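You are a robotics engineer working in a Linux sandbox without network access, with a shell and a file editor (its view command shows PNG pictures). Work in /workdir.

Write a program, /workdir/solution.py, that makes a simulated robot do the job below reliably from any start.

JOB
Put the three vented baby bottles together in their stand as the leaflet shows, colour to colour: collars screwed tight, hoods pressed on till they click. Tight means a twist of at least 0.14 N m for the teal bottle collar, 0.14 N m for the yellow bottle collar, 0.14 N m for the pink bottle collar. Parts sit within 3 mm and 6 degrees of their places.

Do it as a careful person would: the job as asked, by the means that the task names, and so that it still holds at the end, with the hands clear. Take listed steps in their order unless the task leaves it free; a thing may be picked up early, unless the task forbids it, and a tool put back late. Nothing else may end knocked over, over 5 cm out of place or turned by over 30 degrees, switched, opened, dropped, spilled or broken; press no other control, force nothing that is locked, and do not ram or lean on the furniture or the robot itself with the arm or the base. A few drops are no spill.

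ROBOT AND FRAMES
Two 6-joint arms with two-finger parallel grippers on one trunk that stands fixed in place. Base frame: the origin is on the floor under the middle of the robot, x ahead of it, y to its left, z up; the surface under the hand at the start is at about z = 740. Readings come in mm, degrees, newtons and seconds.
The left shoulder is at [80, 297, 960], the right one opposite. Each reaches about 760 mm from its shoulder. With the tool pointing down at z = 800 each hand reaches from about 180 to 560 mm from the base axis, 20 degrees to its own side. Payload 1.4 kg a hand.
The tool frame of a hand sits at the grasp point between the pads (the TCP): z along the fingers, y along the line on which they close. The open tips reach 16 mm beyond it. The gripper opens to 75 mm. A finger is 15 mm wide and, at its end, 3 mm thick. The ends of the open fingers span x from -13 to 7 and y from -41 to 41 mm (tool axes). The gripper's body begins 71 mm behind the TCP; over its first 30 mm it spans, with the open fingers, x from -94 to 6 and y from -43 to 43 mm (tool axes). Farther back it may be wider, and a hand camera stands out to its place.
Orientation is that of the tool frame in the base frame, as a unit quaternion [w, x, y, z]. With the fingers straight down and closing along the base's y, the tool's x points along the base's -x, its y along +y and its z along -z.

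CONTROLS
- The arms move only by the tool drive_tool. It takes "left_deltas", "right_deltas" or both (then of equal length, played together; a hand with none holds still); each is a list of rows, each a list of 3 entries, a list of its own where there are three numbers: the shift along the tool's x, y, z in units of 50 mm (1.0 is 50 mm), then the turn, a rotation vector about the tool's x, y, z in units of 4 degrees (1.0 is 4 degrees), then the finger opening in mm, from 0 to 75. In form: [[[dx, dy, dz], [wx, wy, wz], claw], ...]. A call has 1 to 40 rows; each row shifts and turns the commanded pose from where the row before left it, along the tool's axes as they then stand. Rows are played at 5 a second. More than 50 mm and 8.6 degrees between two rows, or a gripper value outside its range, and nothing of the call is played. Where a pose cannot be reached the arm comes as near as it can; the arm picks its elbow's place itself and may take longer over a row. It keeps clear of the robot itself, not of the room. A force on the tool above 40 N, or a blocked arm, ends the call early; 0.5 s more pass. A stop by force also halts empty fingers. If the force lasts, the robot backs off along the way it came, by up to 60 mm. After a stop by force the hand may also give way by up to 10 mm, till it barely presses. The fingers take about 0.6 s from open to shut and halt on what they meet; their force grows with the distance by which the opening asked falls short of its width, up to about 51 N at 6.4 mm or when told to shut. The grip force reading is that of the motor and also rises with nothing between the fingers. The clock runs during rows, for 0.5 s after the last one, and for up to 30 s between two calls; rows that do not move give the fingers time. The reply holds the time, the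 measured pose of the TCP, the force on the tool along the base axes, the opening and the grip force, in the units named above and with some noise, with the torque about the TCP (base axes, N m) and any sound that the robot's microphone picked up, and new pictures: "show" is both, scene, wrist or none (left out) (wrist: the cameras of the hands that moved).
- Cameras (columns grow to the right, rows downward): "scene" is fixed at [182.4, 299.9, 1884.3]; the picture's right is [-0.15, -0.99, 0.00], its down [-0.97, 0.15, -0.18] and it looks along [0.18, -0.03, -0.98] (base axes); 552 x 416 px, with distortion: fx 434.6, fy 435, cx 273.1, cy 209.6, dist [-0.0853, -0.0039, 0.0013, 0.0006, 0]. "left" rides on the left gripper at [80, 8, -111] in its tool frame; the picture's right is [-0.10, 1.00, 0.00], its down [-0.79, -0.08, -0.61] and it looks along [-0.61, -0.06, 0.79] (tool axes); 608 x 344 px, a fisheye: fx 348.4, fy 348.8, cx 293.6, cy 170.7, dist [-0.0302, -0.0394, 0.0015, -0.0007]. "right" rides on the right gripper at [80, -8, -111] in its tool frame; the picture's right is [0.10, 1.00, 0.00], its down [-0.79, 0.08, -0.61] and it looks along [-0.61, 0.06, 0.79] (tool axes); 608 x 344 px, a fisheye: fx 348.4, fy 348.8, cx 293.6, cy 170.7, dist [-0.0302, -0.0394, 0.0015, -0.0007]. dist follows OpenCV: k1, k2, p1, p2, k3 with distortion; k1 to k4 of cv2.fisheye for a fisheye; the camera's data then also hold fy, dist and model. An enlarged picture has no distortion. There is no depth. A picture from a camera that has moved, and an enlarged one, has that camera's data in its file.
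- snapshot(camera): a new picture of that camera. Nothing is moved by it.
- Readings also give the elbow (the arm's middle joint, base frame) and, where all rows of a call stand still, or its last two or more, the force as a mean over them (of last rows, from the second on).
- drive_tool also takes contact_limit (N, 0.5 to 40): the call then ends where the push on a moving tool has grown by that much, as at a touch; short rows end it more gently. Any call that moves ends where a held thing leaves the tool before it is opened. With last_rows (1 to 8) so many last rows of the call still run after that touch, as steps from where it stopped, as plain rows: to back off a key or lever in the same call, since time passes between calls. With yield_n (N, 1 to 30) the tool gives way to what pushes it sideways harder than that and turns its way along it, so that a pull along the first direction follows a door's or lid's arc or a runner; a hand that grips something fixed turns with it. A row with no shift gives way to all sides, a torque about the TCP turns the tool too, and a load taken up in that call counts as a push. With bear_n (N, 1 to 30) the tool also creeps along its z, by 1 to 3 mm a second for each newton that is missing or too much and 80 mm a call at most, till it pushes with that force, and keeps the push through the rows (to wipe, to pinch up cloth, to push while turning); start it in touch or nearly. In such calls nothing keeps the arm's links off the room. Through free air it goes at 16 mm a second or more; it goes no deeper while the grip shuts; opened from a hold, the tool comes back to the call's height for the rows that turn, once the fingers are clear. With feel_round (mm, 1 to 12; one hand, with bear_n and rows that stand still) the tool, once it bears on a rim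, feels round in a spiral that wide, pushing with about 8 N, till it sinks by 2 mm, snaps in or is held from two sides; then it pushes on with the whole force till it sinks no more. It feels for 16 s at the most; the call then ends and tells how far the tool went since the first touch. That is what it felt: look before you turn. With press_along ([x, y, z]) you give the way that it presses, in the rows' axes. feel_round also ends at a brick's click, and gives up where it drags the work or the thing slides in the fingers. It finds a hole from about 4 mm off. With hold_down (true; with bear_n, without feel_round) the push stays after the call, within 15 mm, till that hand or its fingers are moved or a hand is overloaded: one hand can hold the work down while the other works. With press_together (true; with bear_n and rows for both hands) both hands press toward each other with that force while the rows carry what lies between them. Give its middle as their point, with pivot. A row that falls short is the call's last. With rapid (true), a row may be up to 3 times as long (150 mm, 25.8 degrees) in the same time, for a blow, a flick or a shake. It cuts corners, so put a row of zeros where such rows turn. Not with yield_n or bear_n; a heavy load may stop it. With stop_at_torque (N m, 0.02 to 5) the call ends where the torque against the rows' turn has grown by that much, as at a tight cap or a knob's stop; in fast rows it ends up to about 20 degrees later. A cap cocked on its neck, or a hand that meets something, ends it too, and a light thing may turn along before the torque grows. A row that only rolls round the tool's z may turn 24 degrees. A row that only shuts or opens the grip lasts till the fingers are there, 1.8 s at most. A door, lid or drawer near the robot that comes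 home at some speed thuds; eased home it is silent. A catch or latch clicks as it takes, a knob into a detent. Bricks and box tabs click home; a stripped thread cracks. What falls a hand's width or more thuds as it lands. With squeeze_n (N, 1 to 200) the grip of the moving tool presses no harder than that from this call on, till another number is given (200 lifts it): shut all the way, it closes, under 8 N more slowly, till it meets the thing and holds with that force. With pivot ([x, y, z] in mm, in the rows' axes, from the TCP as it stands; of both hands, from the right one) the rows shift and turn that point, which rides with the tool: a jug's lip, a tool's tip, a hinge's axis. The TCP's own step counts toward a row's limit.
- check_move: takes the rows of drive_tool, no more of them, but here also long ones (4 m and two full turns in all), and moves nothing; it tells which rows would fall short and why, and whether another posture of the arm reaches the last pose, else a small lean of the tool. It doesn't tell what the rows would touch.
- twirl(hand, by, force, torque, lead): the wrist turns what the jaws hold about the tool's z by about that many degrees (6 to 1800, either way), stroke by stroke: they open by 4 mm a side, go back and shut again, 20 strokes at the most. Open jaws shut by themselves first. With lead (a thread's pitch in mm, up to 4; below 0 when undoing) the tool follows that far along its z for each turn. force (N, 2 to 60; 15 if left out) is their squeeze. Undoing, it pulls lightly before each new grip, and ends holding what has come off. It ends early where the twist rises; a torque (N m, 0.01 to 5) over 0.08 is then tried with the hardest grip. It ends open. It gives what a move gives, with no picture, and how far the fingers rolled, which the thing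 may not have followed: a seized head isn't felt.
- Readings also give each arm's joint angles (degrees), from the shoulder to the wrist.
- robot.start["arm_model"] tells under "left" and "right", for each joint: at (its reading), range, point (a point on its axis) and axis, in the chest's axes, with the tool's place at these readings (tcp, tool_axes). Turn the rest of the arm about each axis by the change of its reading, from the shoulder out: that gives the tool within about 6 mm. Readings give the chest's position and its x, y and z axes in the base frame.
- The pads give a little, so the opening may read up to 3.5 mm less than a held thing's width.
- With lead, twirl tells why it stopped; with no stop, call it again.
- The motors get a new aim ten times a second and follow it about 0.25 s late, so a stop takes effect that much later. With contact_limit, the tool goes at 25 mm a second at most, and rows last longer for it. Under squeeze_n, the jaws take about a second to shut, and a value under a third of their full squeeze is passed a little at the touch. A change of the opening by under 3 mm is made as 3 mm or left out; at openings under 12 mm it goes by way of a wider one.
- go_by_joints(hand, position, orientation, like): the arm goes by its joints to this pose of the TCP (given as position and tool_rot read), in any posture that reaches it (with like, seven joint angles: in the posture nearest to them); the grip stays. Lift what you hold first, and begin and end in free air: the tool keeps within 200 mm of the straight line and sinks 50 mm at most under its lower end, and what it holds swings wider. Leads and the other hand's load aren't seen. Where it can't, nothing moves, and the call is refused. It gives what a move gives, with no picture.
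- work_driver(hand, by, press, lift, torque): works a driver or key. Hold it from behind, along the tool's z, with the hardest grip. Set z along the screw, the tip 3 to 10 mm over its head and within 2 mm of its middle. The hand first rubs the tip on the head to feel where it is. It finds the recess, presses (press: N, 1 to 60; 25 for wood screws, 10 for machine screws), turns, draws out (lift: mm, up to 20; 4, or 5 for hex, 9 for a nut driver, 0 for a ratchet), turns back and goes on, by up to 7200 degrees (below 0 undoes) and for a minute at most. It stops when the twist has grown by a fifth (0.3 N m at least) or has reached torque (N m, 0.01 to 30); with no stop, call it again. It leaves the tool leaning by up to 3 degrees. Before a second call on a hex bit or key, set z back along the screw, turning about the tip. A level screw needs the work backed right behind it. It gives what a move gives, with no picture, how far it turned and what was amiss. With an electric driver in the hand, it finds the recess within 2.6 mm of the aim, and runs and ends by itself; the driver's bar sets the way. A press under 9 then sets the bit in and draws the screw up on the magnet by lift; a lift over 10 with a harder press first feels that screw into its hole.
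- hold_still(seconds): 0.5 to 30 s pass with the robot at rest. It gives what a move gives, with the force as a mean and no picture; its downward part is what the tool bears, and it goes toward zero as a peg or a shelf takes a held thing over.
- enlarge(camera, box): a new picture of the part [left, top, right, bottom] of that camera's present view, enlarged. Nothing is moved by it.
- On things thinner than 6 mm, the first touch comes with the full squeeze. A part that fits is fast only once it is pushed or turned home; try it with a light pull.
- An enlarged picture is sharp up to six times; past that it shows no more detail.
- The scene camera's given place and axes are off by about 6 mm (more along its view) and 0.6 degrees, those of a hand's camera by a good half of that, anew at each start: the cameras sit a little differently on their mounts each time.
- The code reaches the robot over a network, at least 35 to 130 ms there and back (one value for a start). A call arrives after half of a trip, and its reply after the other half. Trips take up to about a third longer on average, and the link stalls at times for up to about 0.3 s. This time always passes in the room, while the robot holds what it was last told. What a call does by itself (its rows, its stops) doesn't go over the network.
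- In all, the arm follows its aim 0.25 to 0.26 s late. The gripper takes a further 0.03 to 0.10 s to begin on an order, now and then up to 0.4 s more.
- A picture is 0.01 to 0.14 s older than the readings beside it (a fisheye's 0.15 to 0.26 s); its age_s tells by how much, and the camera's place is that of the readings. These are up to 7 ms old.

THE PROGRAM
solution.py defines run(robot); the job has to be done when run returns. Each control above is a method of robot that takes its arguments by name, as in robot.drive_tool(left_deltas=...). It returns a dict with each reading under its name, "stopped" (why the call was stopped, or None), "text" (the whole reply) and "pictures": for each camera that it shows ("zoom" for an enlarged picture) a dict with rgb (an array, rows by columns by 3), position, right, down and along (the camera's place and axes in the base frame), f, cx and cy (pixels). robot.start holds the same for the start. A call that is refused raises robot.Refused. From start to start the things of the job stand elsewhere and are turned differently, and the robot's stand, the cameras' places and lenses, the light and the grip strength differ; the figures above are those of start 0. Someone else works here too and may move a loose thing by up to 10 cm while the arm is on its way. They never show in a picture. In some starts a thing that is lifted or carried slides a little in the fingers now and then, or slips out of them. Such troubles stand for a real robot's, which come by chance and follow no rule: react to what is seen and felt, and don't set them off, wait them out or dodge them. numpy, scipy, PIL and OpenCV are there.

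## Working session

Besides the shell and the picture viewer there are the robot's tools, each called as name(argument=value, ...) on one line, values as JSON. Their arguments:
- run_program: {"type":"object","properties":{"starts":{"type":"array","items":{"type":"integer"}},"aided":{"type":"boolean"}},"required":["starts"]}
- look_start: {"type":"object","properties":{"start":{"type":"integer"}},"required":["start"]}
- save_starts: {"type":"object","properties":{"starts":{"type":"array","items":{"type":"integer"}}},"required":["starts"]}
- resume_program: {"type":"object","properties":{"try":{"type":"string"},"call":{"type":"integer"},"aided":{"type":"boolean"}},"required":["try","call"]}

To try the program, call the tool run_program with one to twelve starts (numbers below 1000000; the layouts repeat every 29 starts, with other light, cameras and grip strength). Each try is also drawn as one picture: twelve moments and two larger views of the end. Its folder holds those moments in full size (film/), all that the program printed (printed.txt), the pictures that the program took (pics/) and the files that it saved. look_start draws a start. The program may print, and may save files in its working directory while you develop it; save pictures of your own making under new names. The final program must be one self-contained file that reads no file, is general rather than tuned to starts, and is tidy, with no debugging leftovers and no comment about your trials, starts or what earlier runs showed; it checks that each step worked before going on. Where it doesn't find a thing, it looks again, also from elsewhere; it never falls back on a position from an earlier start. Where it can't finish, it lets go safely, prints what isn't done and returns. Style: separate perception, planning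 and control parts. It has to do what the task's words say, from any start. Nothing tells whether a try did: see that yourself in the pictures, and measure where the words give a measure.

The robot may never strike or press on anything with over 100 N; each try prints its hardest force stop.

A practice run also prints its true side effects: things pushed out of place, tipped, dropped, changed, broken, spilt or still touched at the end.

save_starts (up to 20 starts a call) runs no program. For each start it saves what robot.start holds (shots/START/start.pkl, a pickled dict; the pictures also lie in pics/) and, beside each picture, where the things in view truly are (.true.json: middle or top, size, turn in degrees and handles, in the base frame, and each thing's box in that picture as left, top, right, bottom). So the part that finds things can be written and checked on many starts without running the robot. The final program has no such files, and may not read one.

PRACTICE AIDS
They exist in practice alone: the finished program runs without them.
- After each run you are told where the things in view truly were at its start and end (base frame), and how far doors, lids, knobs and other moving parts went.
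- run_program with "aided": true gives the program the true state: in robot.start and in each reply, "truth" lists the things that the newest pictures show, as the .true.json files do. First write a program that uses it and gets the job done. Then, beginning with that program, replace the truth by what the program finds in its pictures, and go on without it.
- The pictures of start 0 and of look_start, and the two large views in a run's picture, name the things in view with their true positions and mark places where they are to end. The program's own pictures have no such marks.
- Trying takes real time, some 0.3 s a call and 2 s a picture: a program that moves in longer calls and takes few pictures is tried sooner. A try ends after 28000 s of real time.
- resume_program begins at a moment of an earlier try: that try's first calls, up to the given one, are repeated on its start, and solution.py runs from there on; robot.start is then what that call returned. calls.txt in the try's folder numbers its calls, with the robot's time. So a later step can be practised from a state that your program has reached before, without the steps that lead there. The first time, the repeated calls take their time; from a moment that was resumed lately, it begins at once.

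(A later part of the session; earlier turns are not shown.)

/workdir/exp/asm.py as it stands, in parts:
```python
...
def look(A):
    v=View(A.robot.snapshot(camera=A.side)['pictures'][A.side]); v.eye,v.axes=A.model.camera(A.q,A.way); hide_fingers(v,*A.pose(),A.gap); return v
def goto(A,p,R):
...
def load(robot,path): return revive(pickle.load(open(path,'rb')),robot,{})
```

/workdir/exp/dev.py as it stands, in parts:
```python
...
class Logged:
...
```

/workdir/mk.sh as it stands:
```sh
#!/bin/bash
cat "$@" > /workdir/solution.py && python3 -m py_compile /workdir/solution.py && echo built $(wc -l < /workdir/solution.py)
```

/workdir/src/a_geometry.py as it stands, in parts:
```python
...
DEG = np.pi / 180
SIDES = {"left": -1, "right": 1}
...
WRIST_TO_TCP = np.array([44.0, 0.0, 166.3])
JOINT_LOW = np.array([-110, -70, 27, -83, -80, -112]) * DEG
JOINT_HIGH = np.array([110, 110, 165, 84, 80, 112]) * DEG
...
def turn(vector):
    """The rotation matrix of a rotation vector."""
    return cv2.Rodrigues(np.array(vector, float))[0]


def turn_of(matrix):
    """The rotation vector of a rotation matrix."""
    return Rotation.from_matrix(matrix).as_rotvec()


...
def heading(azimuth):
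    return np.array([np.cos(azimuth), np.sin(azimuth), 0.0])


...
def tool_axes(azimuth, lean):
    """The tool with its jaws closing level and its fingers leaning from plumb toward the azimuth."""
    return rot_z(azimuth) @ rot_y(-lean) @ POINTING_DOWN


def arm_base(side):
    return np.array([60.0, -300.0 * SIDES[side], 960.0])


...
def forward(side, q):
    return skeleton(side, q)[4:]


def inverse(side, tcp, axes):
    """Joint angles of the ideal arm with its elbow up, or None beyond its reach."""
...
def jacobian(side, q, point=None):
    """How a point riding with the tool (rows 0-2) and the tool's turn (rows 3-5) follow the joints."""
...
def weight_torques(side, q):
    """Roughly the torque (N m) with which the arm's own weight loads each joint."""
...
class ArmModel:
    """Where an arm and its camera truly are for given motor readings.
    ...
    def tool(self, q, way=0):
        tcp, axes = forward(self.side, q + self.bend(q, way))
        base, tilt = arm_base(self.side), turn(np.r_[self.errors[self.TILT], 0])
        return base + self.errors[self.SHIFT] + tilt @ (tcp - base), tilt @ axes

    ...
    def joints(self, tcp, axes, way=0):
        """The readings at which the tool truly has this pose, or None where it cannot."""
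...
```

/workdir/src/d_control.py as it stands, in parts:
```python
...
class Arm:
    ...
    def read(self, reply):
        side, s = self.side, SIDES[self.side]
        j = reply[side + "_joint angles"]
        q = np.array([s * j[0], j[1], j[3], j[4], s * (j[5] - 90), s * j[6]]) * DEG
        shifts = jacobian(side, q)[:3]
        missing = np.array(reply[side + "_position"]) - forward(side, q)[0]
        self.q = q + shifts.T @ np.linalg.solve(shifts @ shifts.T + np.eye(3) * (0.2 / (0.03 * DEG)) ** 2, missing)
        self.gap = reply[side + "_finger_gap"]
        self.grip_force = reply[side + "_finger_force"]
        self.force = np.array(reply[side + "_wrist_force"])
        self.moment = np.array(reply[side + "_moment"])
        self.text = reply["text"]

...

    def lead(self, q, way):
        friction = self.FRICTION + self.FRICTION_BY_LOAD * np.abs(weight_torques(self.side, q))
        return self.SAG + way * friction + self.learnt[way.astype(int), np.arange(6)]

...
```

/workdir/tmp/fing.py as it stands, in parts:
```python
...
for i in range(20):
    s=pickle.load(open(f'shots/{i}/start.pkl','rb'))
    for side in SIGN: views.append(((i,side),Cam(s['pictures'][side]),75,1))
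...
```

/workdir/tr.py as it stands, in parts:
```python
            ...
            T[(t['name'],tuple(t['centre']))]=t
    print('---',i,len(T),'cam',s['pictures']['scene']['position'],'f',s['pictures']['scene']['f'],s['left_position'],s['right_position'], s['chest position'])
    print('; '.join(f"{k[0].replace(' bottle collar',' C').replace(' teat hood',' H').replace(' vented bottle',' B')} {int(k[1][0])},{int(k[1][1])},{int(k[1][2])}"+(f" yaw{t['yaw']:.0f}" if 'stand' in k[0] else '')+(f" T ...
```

View /workdir/tmp/m.png

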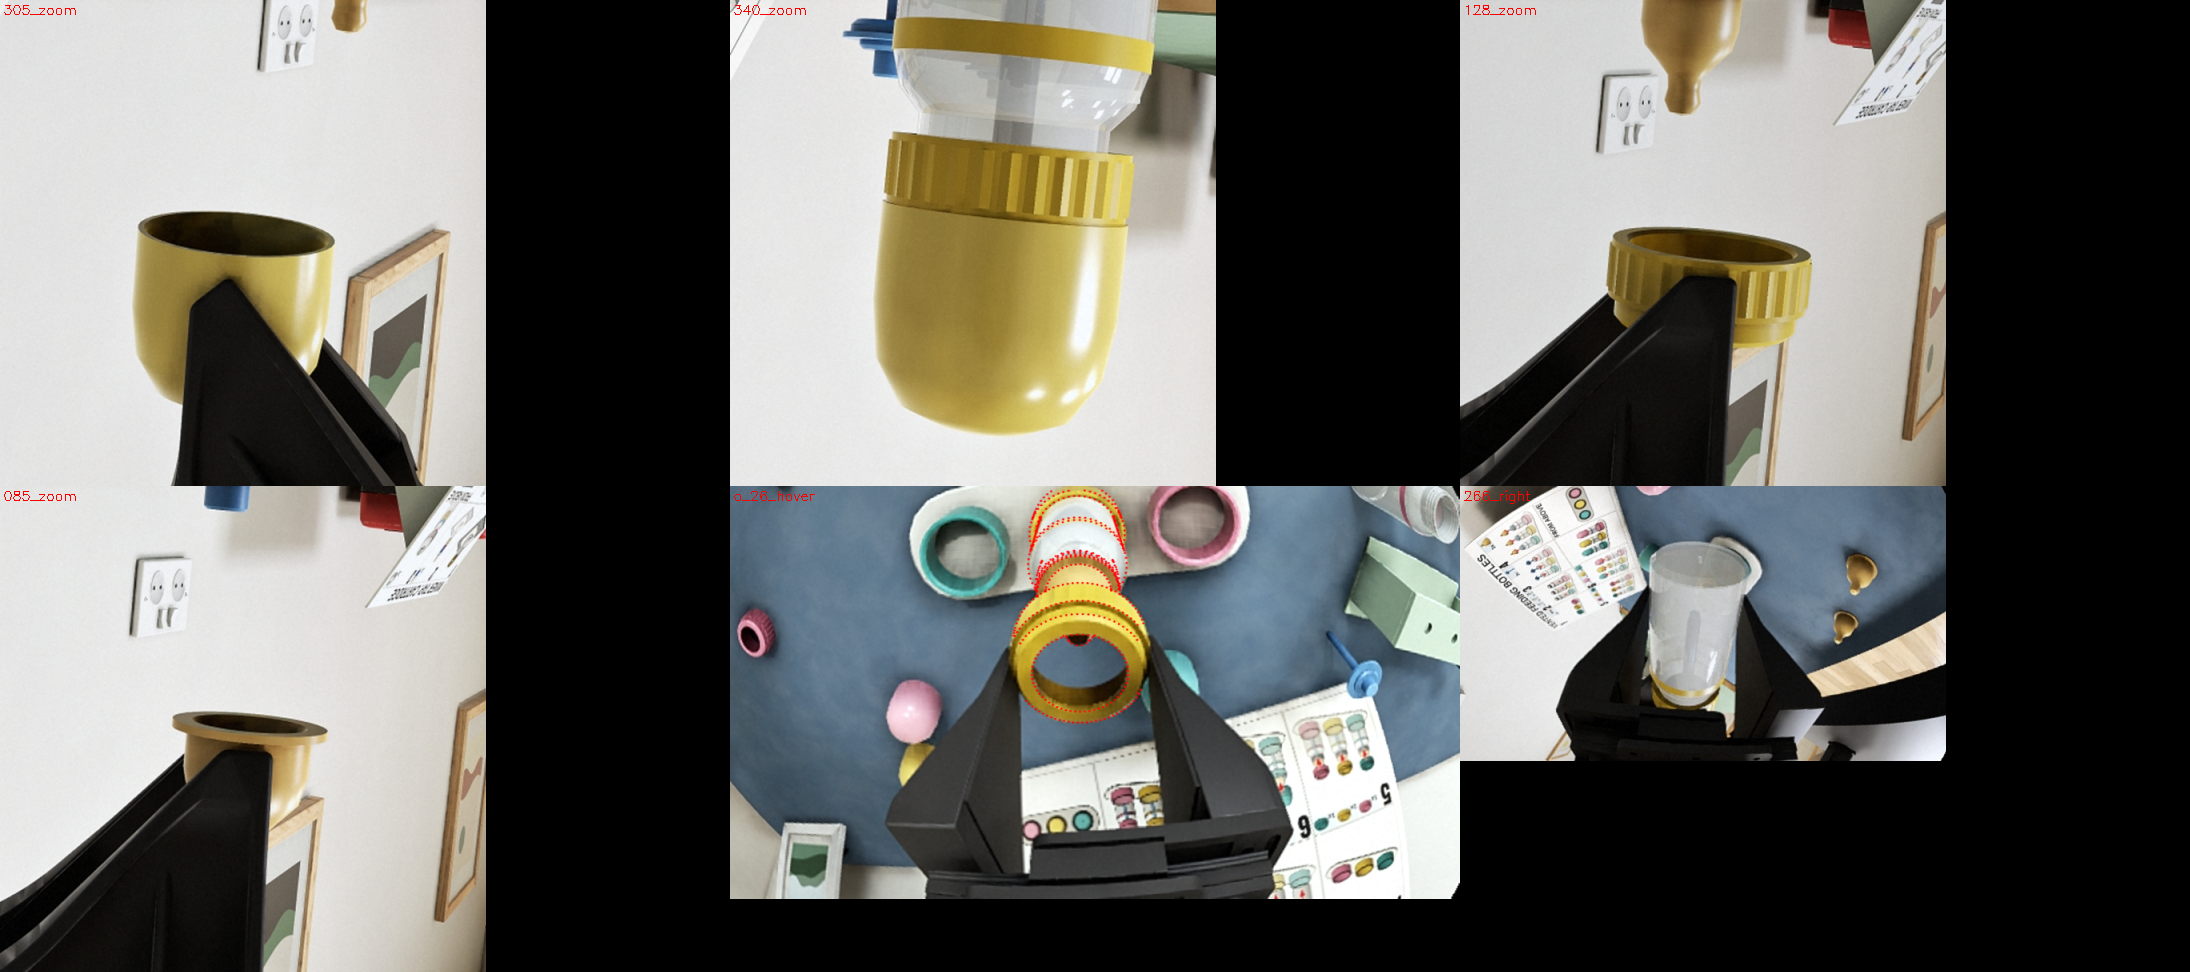

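```bash
cd /workdir
python3 - <<'E'
import pickle,cv2,numpy as np
ims=[]
for i in (1,3,5,6,8,10,11,12,14,16,17,18):
    s=pickle.load(open(f'shots/{i}/start.pkl','rb')); p=s['pictures']['scene']; im=cv2.resize(p['rgb'][...,::-1],(552,416)).copy(); cv2.putText(im,f"{i} {np.round(p['position']).astype(int).tolist()} {p['rgb'].shape[:2]}",(5,14),0,.5,(0,0,255),1); ims.append(im)
cv2.imwrite('tmp/m.png',np.vstack([np.hstack(ims[k:k+3]) for k in range(0,12,3)]))
for i in range(20):
    s=pickle.load(open(f'shots/{i}/start.pkl','rb')); p=s['pictures']['scene']; print(i,np.round(p['position']),np.round(p['along'],2),round(p['f']),p['rgb'].shape[:2],s['left_position'],s['right_position'])
E
```

```text
0 [ 182.  300. 1884.] [ 0.18 -0.03 -0.98] 435 (416, 552) [302.4, 256.9, 993.3] [268.9, -39.6, 959.8]
1 [ 140. -133. 1884.] [ 0.18  0.08 -0.98] 390 (416, 552) [316.8, 98.1, 959.6] [307.7, -124.8, 958.0]
2 [ 236.  109. 1843.] [ 0.24  0.07 -0.97] 474 (416, 552) [308.2, 248.7, 977.0] [266.1, -46.2, 958.1]
3 [  38. -196. 2222.] [ 0.3   0.25 -0.92] 516 (416, 552) [215.4, 503.6, 985.6] [289.2, -410.5, 955.1]
4 [  18.  282. 2184.] [ 0.25 -0.05 -0.97] 516 (416, 552) [292.3, 270.1, 985.1] [268.9, -24.8, 958.7]
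5 [ 164. -181. 1802.] [ 0.28  0.23 -0.93] 428 (416, 552) [261.2, 463.8, 955.5] [316.6, -103.4, 958.7]
6 [ 119.  220. 1833.] [ 0.36 -0.17 -0.92] 442 (416, 552) [296.5, 398.3, 951.2] [315.6, -237.4, 957.5]
7 [ 134.  477. 1826.] [ 0.18 -0.26 -0.95] 412 (416, 552) [258.9, 469.4, 1009.5] [312.6, -122.4, 958.1]
8 [ 304.  426. 1794.] [ 0.08 -0.29 -0.95] 381 (416, 552) [289.3, 422.7, 1002.0] [339.9, -204.9, 958.3]
9 [  43.   96. 2175.] [ 0.25 -0.02 -0.97] 516 (416, 552) [262.5, 458.3, 997.0] [302.9, -137.3, 998.8]
10 [ -24.  901. 1762.] [ 0.31 -0.63 -0.71] 516 (416, 552) [308.0, 125.4, 958.1] [303.5, -137.7, 957.1]
11 [-154.  765. 1401.] [ 0.62 -0.58 -0.53] 464 (416, 552) [305.4, 143.1, 1021.4] [302.5, -137.6, 958.9]
12 [ 162.  -75. 1802.] [ 0.21  0.15 -0.97] 431 (416, 552) [292.7, 407.0, 956.2] [311.4, -244.3, 981.2]
13 [ 165.  188. 1859.] [ 0.2  -0.1  -0.97] 416 (416, 552) [314.8, 105.3, 958.0] [328.0, -220.2, 988.7]
14 [ 134.  186. 1870.] [ 0.28 -0.04 -0.96] 444 (416, 552) [312.6, 538.7, 958.2] [324.7, -81.4, 958.6]
15 [ 188. -161. 1808.] [ 0.18  0.21 -0.96] 410 (416, 552) [312.6, 112.3, 984.1] [304.6, -133.7, 958.3]
16 [ 197. -112. 1877.] [ 0.18  0.05 -0.98] 442 (416, 552) [275.0, 14.2, 960.3] [327.9, -221.8, 957.2]
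17 [  64.  744. 1568.] [ 0.44 -0.48 -0.76] 511 (416, 552) [345.5, 193.1, 958.1] [307.1, -127.9, 958.1]
18 [ 285.  416. 1870.] [ 0.17 -0.22 -0.96] 456 (416, 552) [342.0, 198.3, 958.5] [277.7, -441.6, 997.4]
19 [ 290.  -21. 1900.] [ 0.18  0.01 -0.98] 443 (416, 552) [290.4, 408.8, 956.0] [346.9, -243.1, 998.7]
```

View /workdir/tmp/m.png

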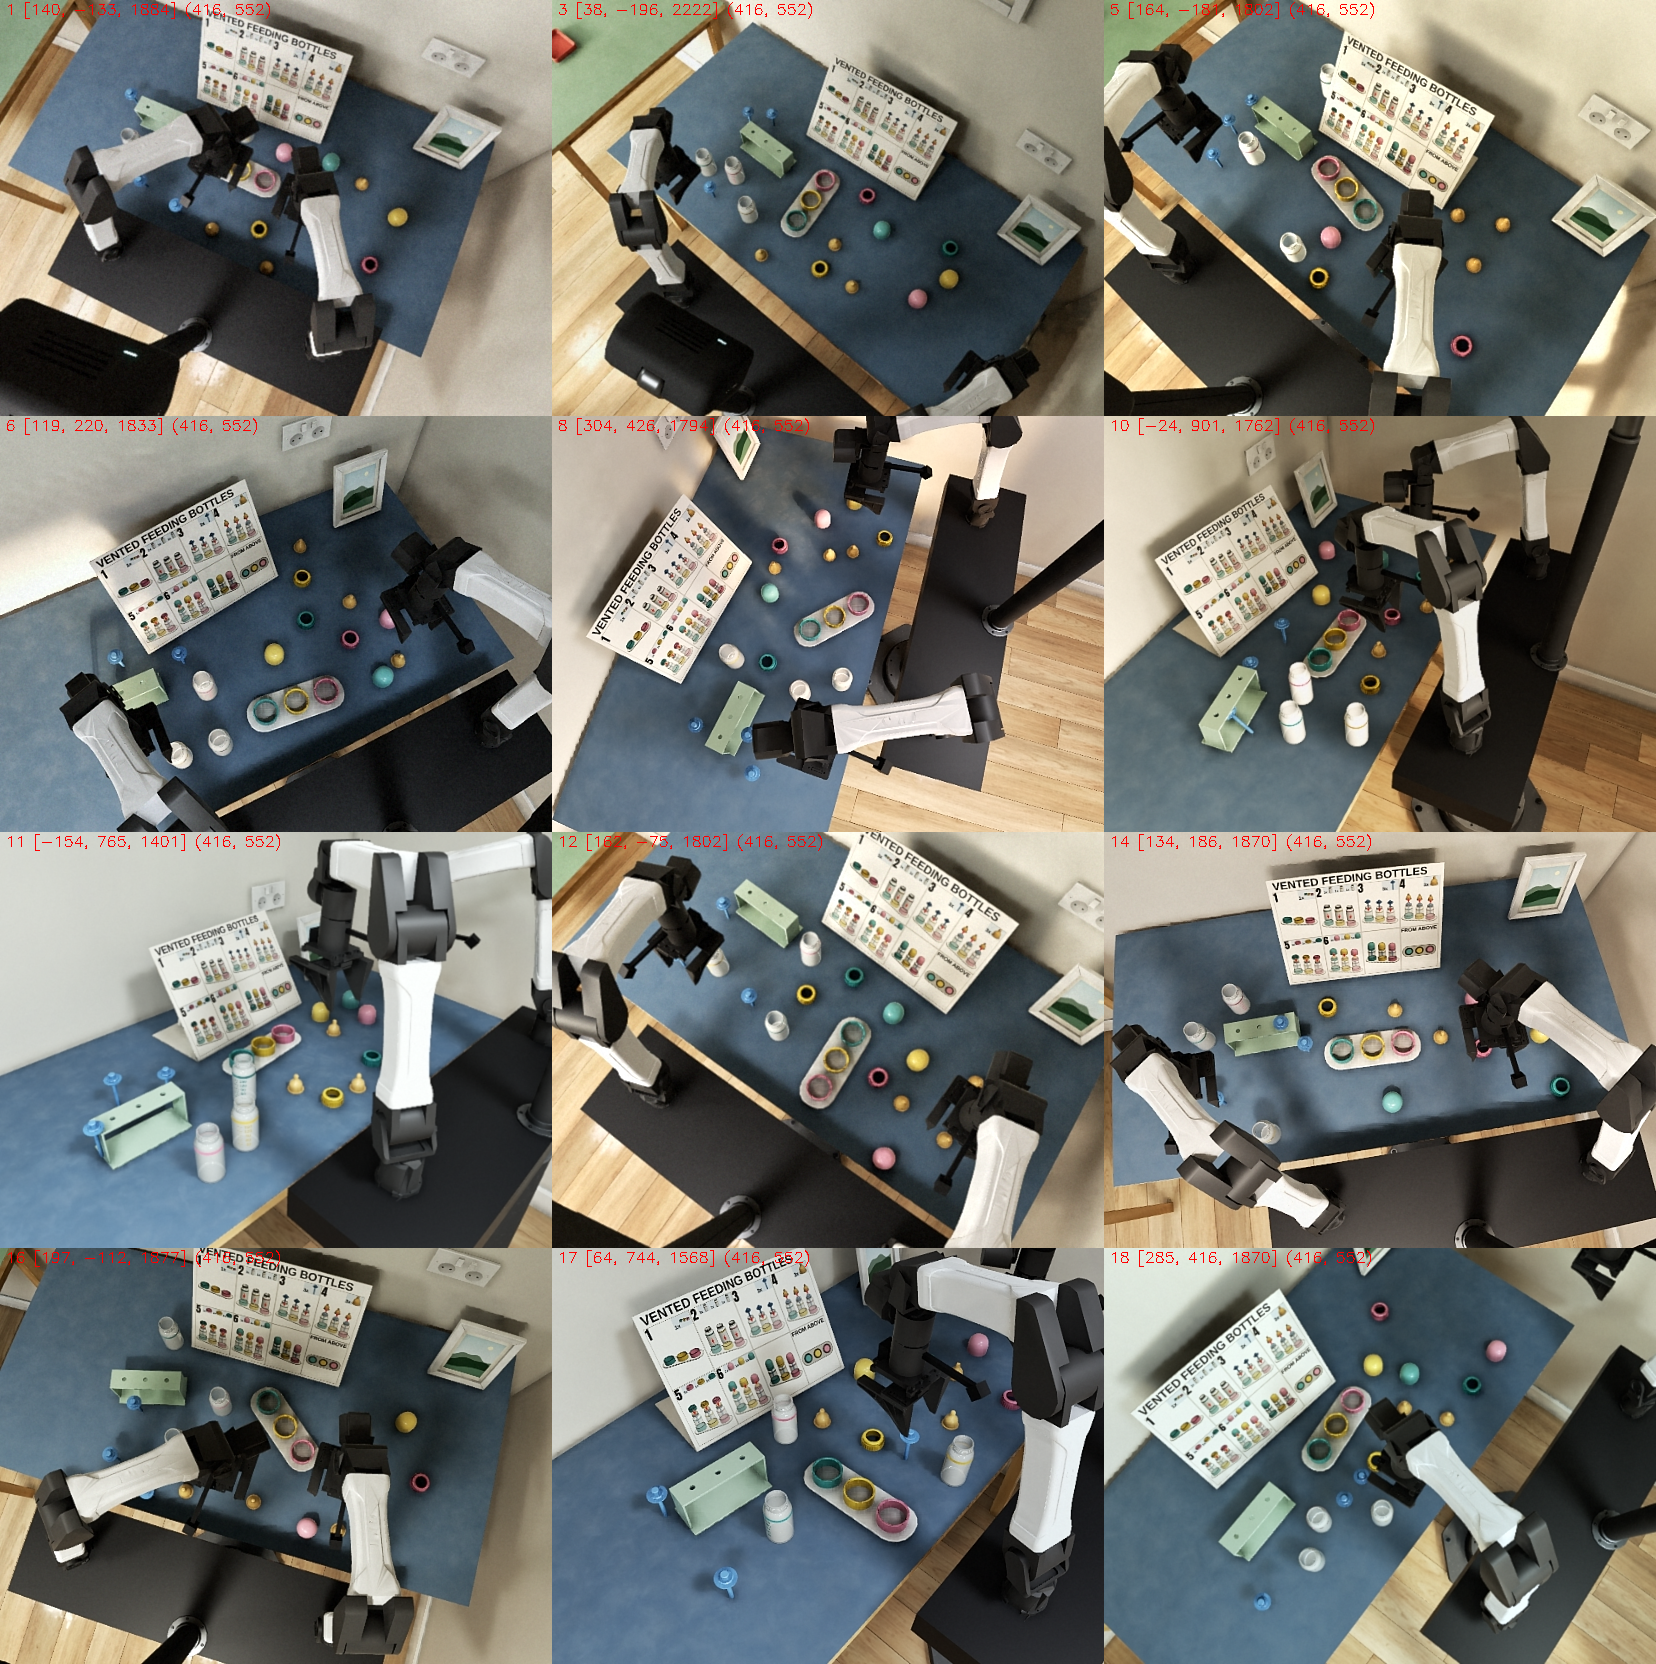

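```bash
cd /workdir && mkdir -p old && cp src/d_control.py old/d_control_v1.py && cat > src/e_control.py <<'E'


# ======================================================================================
# Control, part 1: two soft arms with friction in their joints.
# ======================================================================================

class Setback(Exception):
    """A step did not work out; the job looks again and retries it."""


class Rig:
    """The link to the robot: keeps both arms' readings up to date and notes what is heard."""

    def __init__(self, robot):
        self.robot, self.heard = robot, ""
        self.arms = {side: Arm(self, side, robot.start) for side in SIDES}

    def drive(self, **arguments):
        reply = self.robot.drive_tool(**arguments)
        self.heard += " ".join(line for line in reply["text"].splitlines() if line.startswith("heard"))
        for arm in self.arms.values():
            arm.read(reply)
        if reply["stopped"]:
            for arm in self.arms.values():
                arm.aim = forward(arm.side, arm.q)
            raise Setback(reply["stopped"])


class Arm:
    """Drives one arm in joint space. Each joint's aim leads the joint by what its friction takes."""

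    STIFFNESS = np.array([80.0, 80.0, 80.0, 10.0, 10.0, 10.0])
    FRICTION = np.array([0.3, 0.45, 1.1, 1.15, 0.8, 0.85]) * DEG
    FRICTION_BY_LOAD = np.array([0, 0.13, 0, 0.15, 0, 0]) * DEG
    SAG = np.array([0, -0.2, 0, -0.1, 0, 0]) * DEG
    LAG = np.array([0, 0, 0, 0.09, 0.09, 0.09])
    LEAST_STEP = np.array([0.03, 0.03, 0.03, 0.06, 0.08, 0.15]) * DEG
    PLAY = 0.12 * DEG

    def __init__(self, rig, side, readings):
        self.rig, self.side, self.model = rig, side, ArmModel(side)
        self.read(readings)
        self.aim, self.claw = forward(side, self.q), self.gap
        self.slack, self.bias, self.more_friction = np.zeros(6), np.zeros(6), np.zeros(6)
        self.held = None

    def read(self, reply):
        side, s = self.side, SIDES[self.side]
        j = reply[side + "_joint angles"]
        q = np.array([s * j[0], j[1], j[3], j[4], s * (j[5] - 90), s * j[6]]) * DEG
        shifts = jacobian(side, q)[:3]
        missing = np.array(reply[side + "_position"]) - forward(side, q)[0]
        self.q = q + shifts.T @ np.linalg.solve(shifts @ shifts.T + np.eye(3) * (0.2 / (0.03 * DEG)) ** 2, missing)
        self.gap = reply[side + "_finger_gap"]
        self.force = np.array(reply[side + "_wrist_force"])
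        self.moment = np.array(reply[side + "_moment"])

    def pose(self):
        return self.model.tool(self.q, self.slack)

    def play(self, aims, **options):
        """Sends joint aims as rows of tool steps, one aim to a row unless the step is too long."""
        rows, poses = [], []
        tcp, axes = self.aim
        for q in aims:
            goal, goal_axes = forward(self.side, q)
            shift, spin = goal - tcp, turn_of(axes.T @ goal_axes)
            parts = int(max(np.linalg.norm(shift) / 49, np.linalg.norm(spin) / (8.5 * DEG))) + 1
            for _ in range(parts):
                rows.append([(axes.T @ shift / parts / 50).tolist(), (spin / parts / (4 * DEG)).tolist(), self.claw])
                tcp, axes = tcp + shift / parts, axes @ turn(spin / parts)
                poses.append((tcp, axes))
        for first in range(0, len(rows), 40):
            self.aim = poses[first:first + 40][-1]
            self.rig.drive(**{self.side + "_deltas": rows[first:first + 40]}, **options)

    def follow(self, path, pushes=None):
        """Takes the joints along a path; pushes are downward forces to exert at its points on top of that."""
        aims, ways, at, way = [], [], self.q, np.zeros(6)
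        for k, q in enumerate(path):
            going = np.abs(q - at) > self.LEAST_STEP
            way, step = np.where(going, np.sign(q - at), way), np.where(going, q - at, 0)
            at, self.slack = at + step, np.clip(self.slack + step / self.PLAY, -1, 1)
            friction = self.FRICTION + self.FRICTION_BY_LOAD * np.abs(weight_torques(self.side, q)) + self.more_friction
            load = 0 if pushes is None else self.push_torques(q, pushes[k]) / self.STIFFNESS
            aims.append(at + self.SAG + self.bias + load)
            ways.append(way * friction)
        speeds = np.gradient(np.array([self.q, *path, path[-1]]), 0.2, axis=0)[1:-1]
        self.play([*(np.array(aims) + ways + speeds * self.LAG), aims[-1] + ways[-1], aims[-1] + ways[-1], aims[-1]])
        if pushes is None:
            short = np.clip(at - self.q, -0.6 * DEG, 0.6 * DEG) * np.abs(way)
            self.bias += 0.3 * short
            self.more_friction += 0.3 * short * way

    def push_torques(self, q, force):
        tcp, axes = forward(self.side, q)
        return jacobian(self.side, q, tcp + axes @ PINCH)[2] * -force / 1000

    def settle(self, tcp, axes, tolerance=0.5, tries=3):
        """Corrects what friction left of a move, until the pinch point is over its place."""
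        for _ in range(tries):
            now, now_axes = self.pose()
            off = tcp + axes @ PINCH - now - now_axes @ PINCH
            if np.hypot(off[0], off[1]) < tolerance and abs(off[2]) < 2 * tolerance:
                return
            rates = jacobian(self.side, self.q, now + now_axes @ PINCH) * np.repeat([1, 60], 3)[:, None]
            wanted = np.r_[off, 60 * turn_of(axes @ now_axes.T)]
            step = np.linalg.solve(rates.T @ rates + np.eye(6) * 40 ** 2, rates.T @ wanted)
            step = np.where(np.abs(step) > self.LEAST_STEP, step, 0)
            self.follow([self.q + step + (np.sign(step) - self.slack) * np.abs(np.sign(step))
                         * self.model.errors[ArmModel.PLAY]])

    def grip(self, opening, **options):
        self.claw = float(opening)
        self.play([inverse(self.side, *self.aim)] * 2, **options)
E
python3 - <<'E'
s=open('/workdir/src/a_geometry.py').read()
s=s.replace("JOINT_LOW =","PINCH = np.array([1.5, 0.0, 11.0])\nJOINT_LOW =")
s=s.replace("way=0","slack=0").replace("(self, q, way)","(self, q, slack)").replace("* way","* slack").replace(", way)",", slack)")
open('/workdir/src/a_geometry.py','w').write(s)
E
cat > exp/paths.py <<'E'
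def line(arm, tcp, axes, step=10.0):
    start, start_axes = arm.pose()
    spin = turn_of(axes @ start_axes.T)
    count = int(max(np.linalg.norm(tcp - start) / step, np.linalg.norm(spin) / (6 * DEG))) + 1
    goal = arm.model.joints(tcp, axes, arm.slack)
    if goal is None: return None
    slack = np.clip(arm.slack+(goal - arm.q)/arm.PLAY,-1,1)
    path = [arm.model.joints(start + (tcp - start) * t, turn(spin * t) @ start_axes, slack) for t in np.r_[np.arange(1, count), count - 0.5, count - 0.2, count] / count]
    return None if any(q is None for q in path) else path
def sweep(arm, goal):
    ends = [forward(arm.side, arm.q + (goal - arm.q) * t) for t in np.linspace(0, 1, 7)]
    length = sum(max(np.linalg.norm(a[0] - b[0]) / 34, np.linalg.norm(turn_of(a[1].T @ b[1])) / (6 * DEG)) for a, b in zip(ends, ends[1:]))
    count = int(length) + 2
    speed = np.minimum(np.minimum(np.arange(count) + 1, count - np.arange(count)), 3)
    return [arm.q + (goal - arm.q) * t for t in np.cumsum(speed) / speed.sum()]
E
cat > exp/e9.py <<'E'
def run(robot):
    robot=Logged(robot); rig=Rig(robot); A=rig.arms['left']; B=rig.arms['right']; B.follow(sweep(B,np.array([0,-25,130,60,0,0])*DEG)); rng=np.random.default_rng(1); out=[]
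    for k in range(14):
        az=rng.uniform(-35,30)*DEG; r=rng.uniform(280,520); lean=max(15,(r-400)/4)*DEG; R=tool_axes(az+rng.uniform(-.4,.4),lean); p=arm_base('left')+heading(az)*r; p[2]=900
        A.follow(sweep(A,A.model.joints(p+[0,0,60],R))); es=[A.pose()[0]-p-[0,0,60]]
        A.follow(line(A,p+[0,0,6],R,8)); es.append(A.pose()[0]-p-[0,0,6])
        for t in range(3): A.settle(p+[0,0,6],R,tries=1); es.append(A.pose()[0]-p-[0,0,6])
        A.follow(line(A,p,R,3)); es.append(A.pose()[0]-p); A.grip(50+k%2*20); es.append(A.pose()[0]-p)
        out.append([(np.hypot(*e[:2]),abs(e[2])) for e in es]); print(np.array(out[-1])[:,0],file=open('l.txt','a'))
    out=np.array(out); print('lateral rms',np.sqrt((out[...,0]**2).mean(0)),'max',out[...,0].max(0)); print('z rms',np.sqrt((out[...,1]**2).mean(0)),'max',out[...,1].max(0)); print(A.bias/DEG,A.more_friction/DEG)
E
./mk.sh src/a_geometry.py src/b_vision.py src/e_control.py exp/dev.py exp/paths.py exp/e9.py
```

```text
built 639
```

run_program(starts=[0,6])

```text
start 0: the program ran to its end; ended at 184 s after 97 calls; force stops 0; side effects: none; picture: runs/021_start0/film.png
truly, at the start (base frame, mm): bottle stand middle [444.0, 245.0, 756.0], turned 85.0 degrees; teal vented bottle middle [423.0, 639.0, 794.0], turned 60.0 degrees; vent tube middle [626.0, 656.0, 783.0], turned 173.0 degrees; latex teat middle [300.0, 27.0, 760.0], turned 37.0 degrees; yellow vented bottle middle [299.0, 465.0, 794.0], turned 74.0 degrees; vent tube middle [582.0, 455.0, 783.0], turned 102.0 degrees; latex teat middle [329.0, 170.0, 760.0], turned -167.0 degrees; pink vented bottle middle [424.0, 497.0, 794.0], turned -78.0 degrees; vent tube middle [335.0, 330.0, 783.0], turned -121.0 degrees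; latex teat middle [255.0, 128.0, 760.0], turned 61.0 degrees; teal bottle collar middle [252.0, -136.0, 750.0], turned -161.0 degrees; teal teat hood middle [594.0, 290.0, 762.0], turned -146.0 degrees; yellow bottle collar middle [385.0, 6.0, 750.0], turned -10.0 degrees; yellow teat hood middle [650.0, 23.0, 762.0], turned 76.0 degrees; pink bottle collar middle [436.0, -94.0, 750.0], turned -128.0 degrees; pink teat hood middle [570.0, 56.0, 762.0], turned -10.0 degrees
truly, at the end (base frame, mm): bottle stand middle [444.0, 245.0, 756.0], turned 85.0 degrees; teal vented bottle middle [423.0, 639.0, 794.0], turned 60.0 degrees; vent tube middle [626.0, 656.0, 783.0], turned 173.0 degrees; latex teat middle [300.0, 27.0, 760.0], turned 37.0 degrees; yellow vented bottle middle [299.0, 465.0, 794.0], turned 74.0 degrees; vent tube middle [582.0, 455.0, 783.0], turned 102.0 degrees; latex teat middle [329.0, 170.0, 760.0], turned -167.0 degrees; pink vented bottle middle [424.0, 497.0, 794.0], turned -78.0 degrees; vent tube middle [335.0, 330.0, 783.0], turned -121.0 degrees; latex teat middle [255.0, 128.0, 760.0], turned 61.0 degrees; teal bottle collar middle [252.0, -136.0, 750.0], turned -161.0 degrees; teal teat hood middle [594.0, 290.0, 762.0], turned -146.0 degrees; yellow bottle collar middle [385.0, 6.0, 750.0], turned -10.0 degrees; yellow teat hood middle [650.0, 23.0, 762.0], turned 76.0 degrees; pink bottle collar middle [436.0, -94.0, 750.0], turned -128.0 degrees; pink teat hood middle [570.0, 56.0, 762.0], turned -10.0 degrees
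lateral rms [1.3  1.01 1.4  0.99 0.99 0.9  0.85] max [2.37 2.06 2.89 1.48 1.58 1.84 1.75]
z rms [1.39 1.59 1.8  1.18 0.96 1.18 1.13] max [3.53 3.61 4.1  2.2  2.44 2.05 1.73]
[ 0.17 -0.22  0.45 -0.3   0.13  0.17] [ 0.21  0.06 -0.3  -0.28  0.17  0.24]

start 6: the program ran to its end; ended at 171 s after 89 calls; force stops 0; side effects: none; picture: runs/021_start6/film.png
truly, at the start (base frame, mm): bottle stand middle [334.0, 43.0, 756.0], turned -96.0 degrees; teal vented bottle middle [318.0, 252.0, 794.0], turned 128.0 degrees; vent tube middle [557.0, 259.0, 783.0], turned -14.0 degrees; latex teat middle [318.0, -253.0, 760.0], turned -5.0 degrees; yellow vented bottle middle [332.0, 352.0, 794.0], turned 96.0 degrees; vent tube middle [375.0, 474.0, 783.0], turned -129.0 degrees; latex teat middle [525.0, -222.0, 760.0], turned 70.0 degrees; pink vented bottle middle [460.0, 233.0, 794.0], turned -101.0 degrees; vent tube middle [618.0, 408.0, 783.0], turned -70.0 degrees; latex teat middle [748.0, -180.0, 760.0], turned -108.0 degrees; teal bottle collar middle [526.0, -84.0, 750.0], turned -22.0 degrees; teal teat hood middle [296.0, -189.0, 762.0], turned -95.0 degrees; yellow bottle collar middle [647.0, -135.0, 750.0], turned 162.0 degrees; yellow teat hood middle [472.0, 37.0, 762.0], turned 179.0 degrees; pink bottle collar middle [425.0, -164.0, 750.0], turned 173.0 degrees; pink teat hood middle [431.0, -292.0, 762.0], turned 166.0 degrees
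truly, at the end (base frame, mm): bottle stand middle [334.0, 43.0, 756.0], turned -96.0 degrees; teal vented bottle middle [318.0, 252.0, 794.0], turned 128.0 degrees; vent tube middle [557.0, 259.0, 783.0], turned -14.0 degrees; latex teat middle [318.0, -253.0, 760.0], turned -5.0 degrees; yellow vented bottle middle [332.0, 352.0, 794.0], turned 96.0 degrees; vent tube middle [375.0, 474.0, 783.0], turned -129.0 degrees; latex teat middle [525.0, -222.0, 760.0], turned 70.0 degrees; pink vented bottle middle [460.0, 233.0, 794.0], turned -101.0 degrees; vent tube middle [618.0, 408.0, 783.0], turned -70.0 degrees; latex teat middle [748.0, -180.0, 760.0], turned -108.0 degrees; teal bottle collar middle [526.0, -84.0, 750.0], turned -22.0 degrees; teal teat hood middle [296.0, -189.0, 762.0], turned -95.0 degrees; yellow bottle collar middle [647.0, -135.0, 750.0], turned 162.0 degrees; yellow teat hood middle [472.0, 37.0, 762.0], turned 179.0 degrees; pink bottle collar middle [425.0, -164.0, 750.0], turned 173.0 degrees; pink teat hood middle [431.0, -292.0, 762.0], turned 166.0 degrees
lateral rms [2.7  1.33 1.2  1.11 0.82 0.98 0.92] max [5.56 2.53 2.34 1.99 1.57 1.66 1.29]
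z rms [1.05 1.06 0.83 0.85 0.83 0.75 0.74] max [3.1  1.86 1.64 1.4  1.38 1.32 1.52]
[ 0.08 -0.2   0.18 -0.19  0.05 -0.05] [ 0.23  0.07 -0.48 -0.31  0.08 -0.17]
```

```bash
cd /workdir; ls -la --time-style=full-iso runs/021_start*/{solution.py,film.png}; cat runs/021_start0/l.txt
```

```text
-rw-r--r-- 1 agent agent 1448264 1970-01-01 00:00:00.000000000 +0000 runs/021_start0/film.png
-rw-r--r-- 1 agent agent   32944 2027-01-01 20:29:58.273227742 +0000 runs/021_start0/solution.py
-rw-r--r-- 1 agent agent 1436006 1970-01-01 00:00:00.000000000 +0000 runs/021_start6/film.png
-rw-r--r-- 1 agent agent   32944 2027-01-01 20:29:58.120514242 +0000 runs/021_start6/solution.py
[1.59 0.94 2.89 0.29 0.29 0.37 0.81]
[2.13 0.57 0.54 0.53 0.48 1.32 1.12]
[0.63 0.79 0.58 1.48 1.36 1.84 1.75]
[0.66 2.06 0.67 1.15 1.03 0.78 0.69]
[0.12 0.83 1.07 0.95 1.09 0.77 0.5 ]
[2.37 1.35 0.97 0.85 0.49 0.67 0.72]
[0.85 0.65 0.61 0.33 0.24 1.46 1.36]
[1.76 0.59 1.54 1.19 1.23 0.22 0.27]
[0.7  0.61 0.37 1.29 1.58 0.71 0.51]
[0.87 0.47 1.55 1.03 1.35 0.48 0.46]
[0.75 0.71 0.21 1.09 1.5  0.65 0.67]
[1.4  0.72 2.87 1.34 0.95 0.8  0.81]
[0.47 1.21 1.17 0.32 0.32 0.46 0.44]
[1.49 1.32 1.11 0.86 0.18 0.34 0.38]
```

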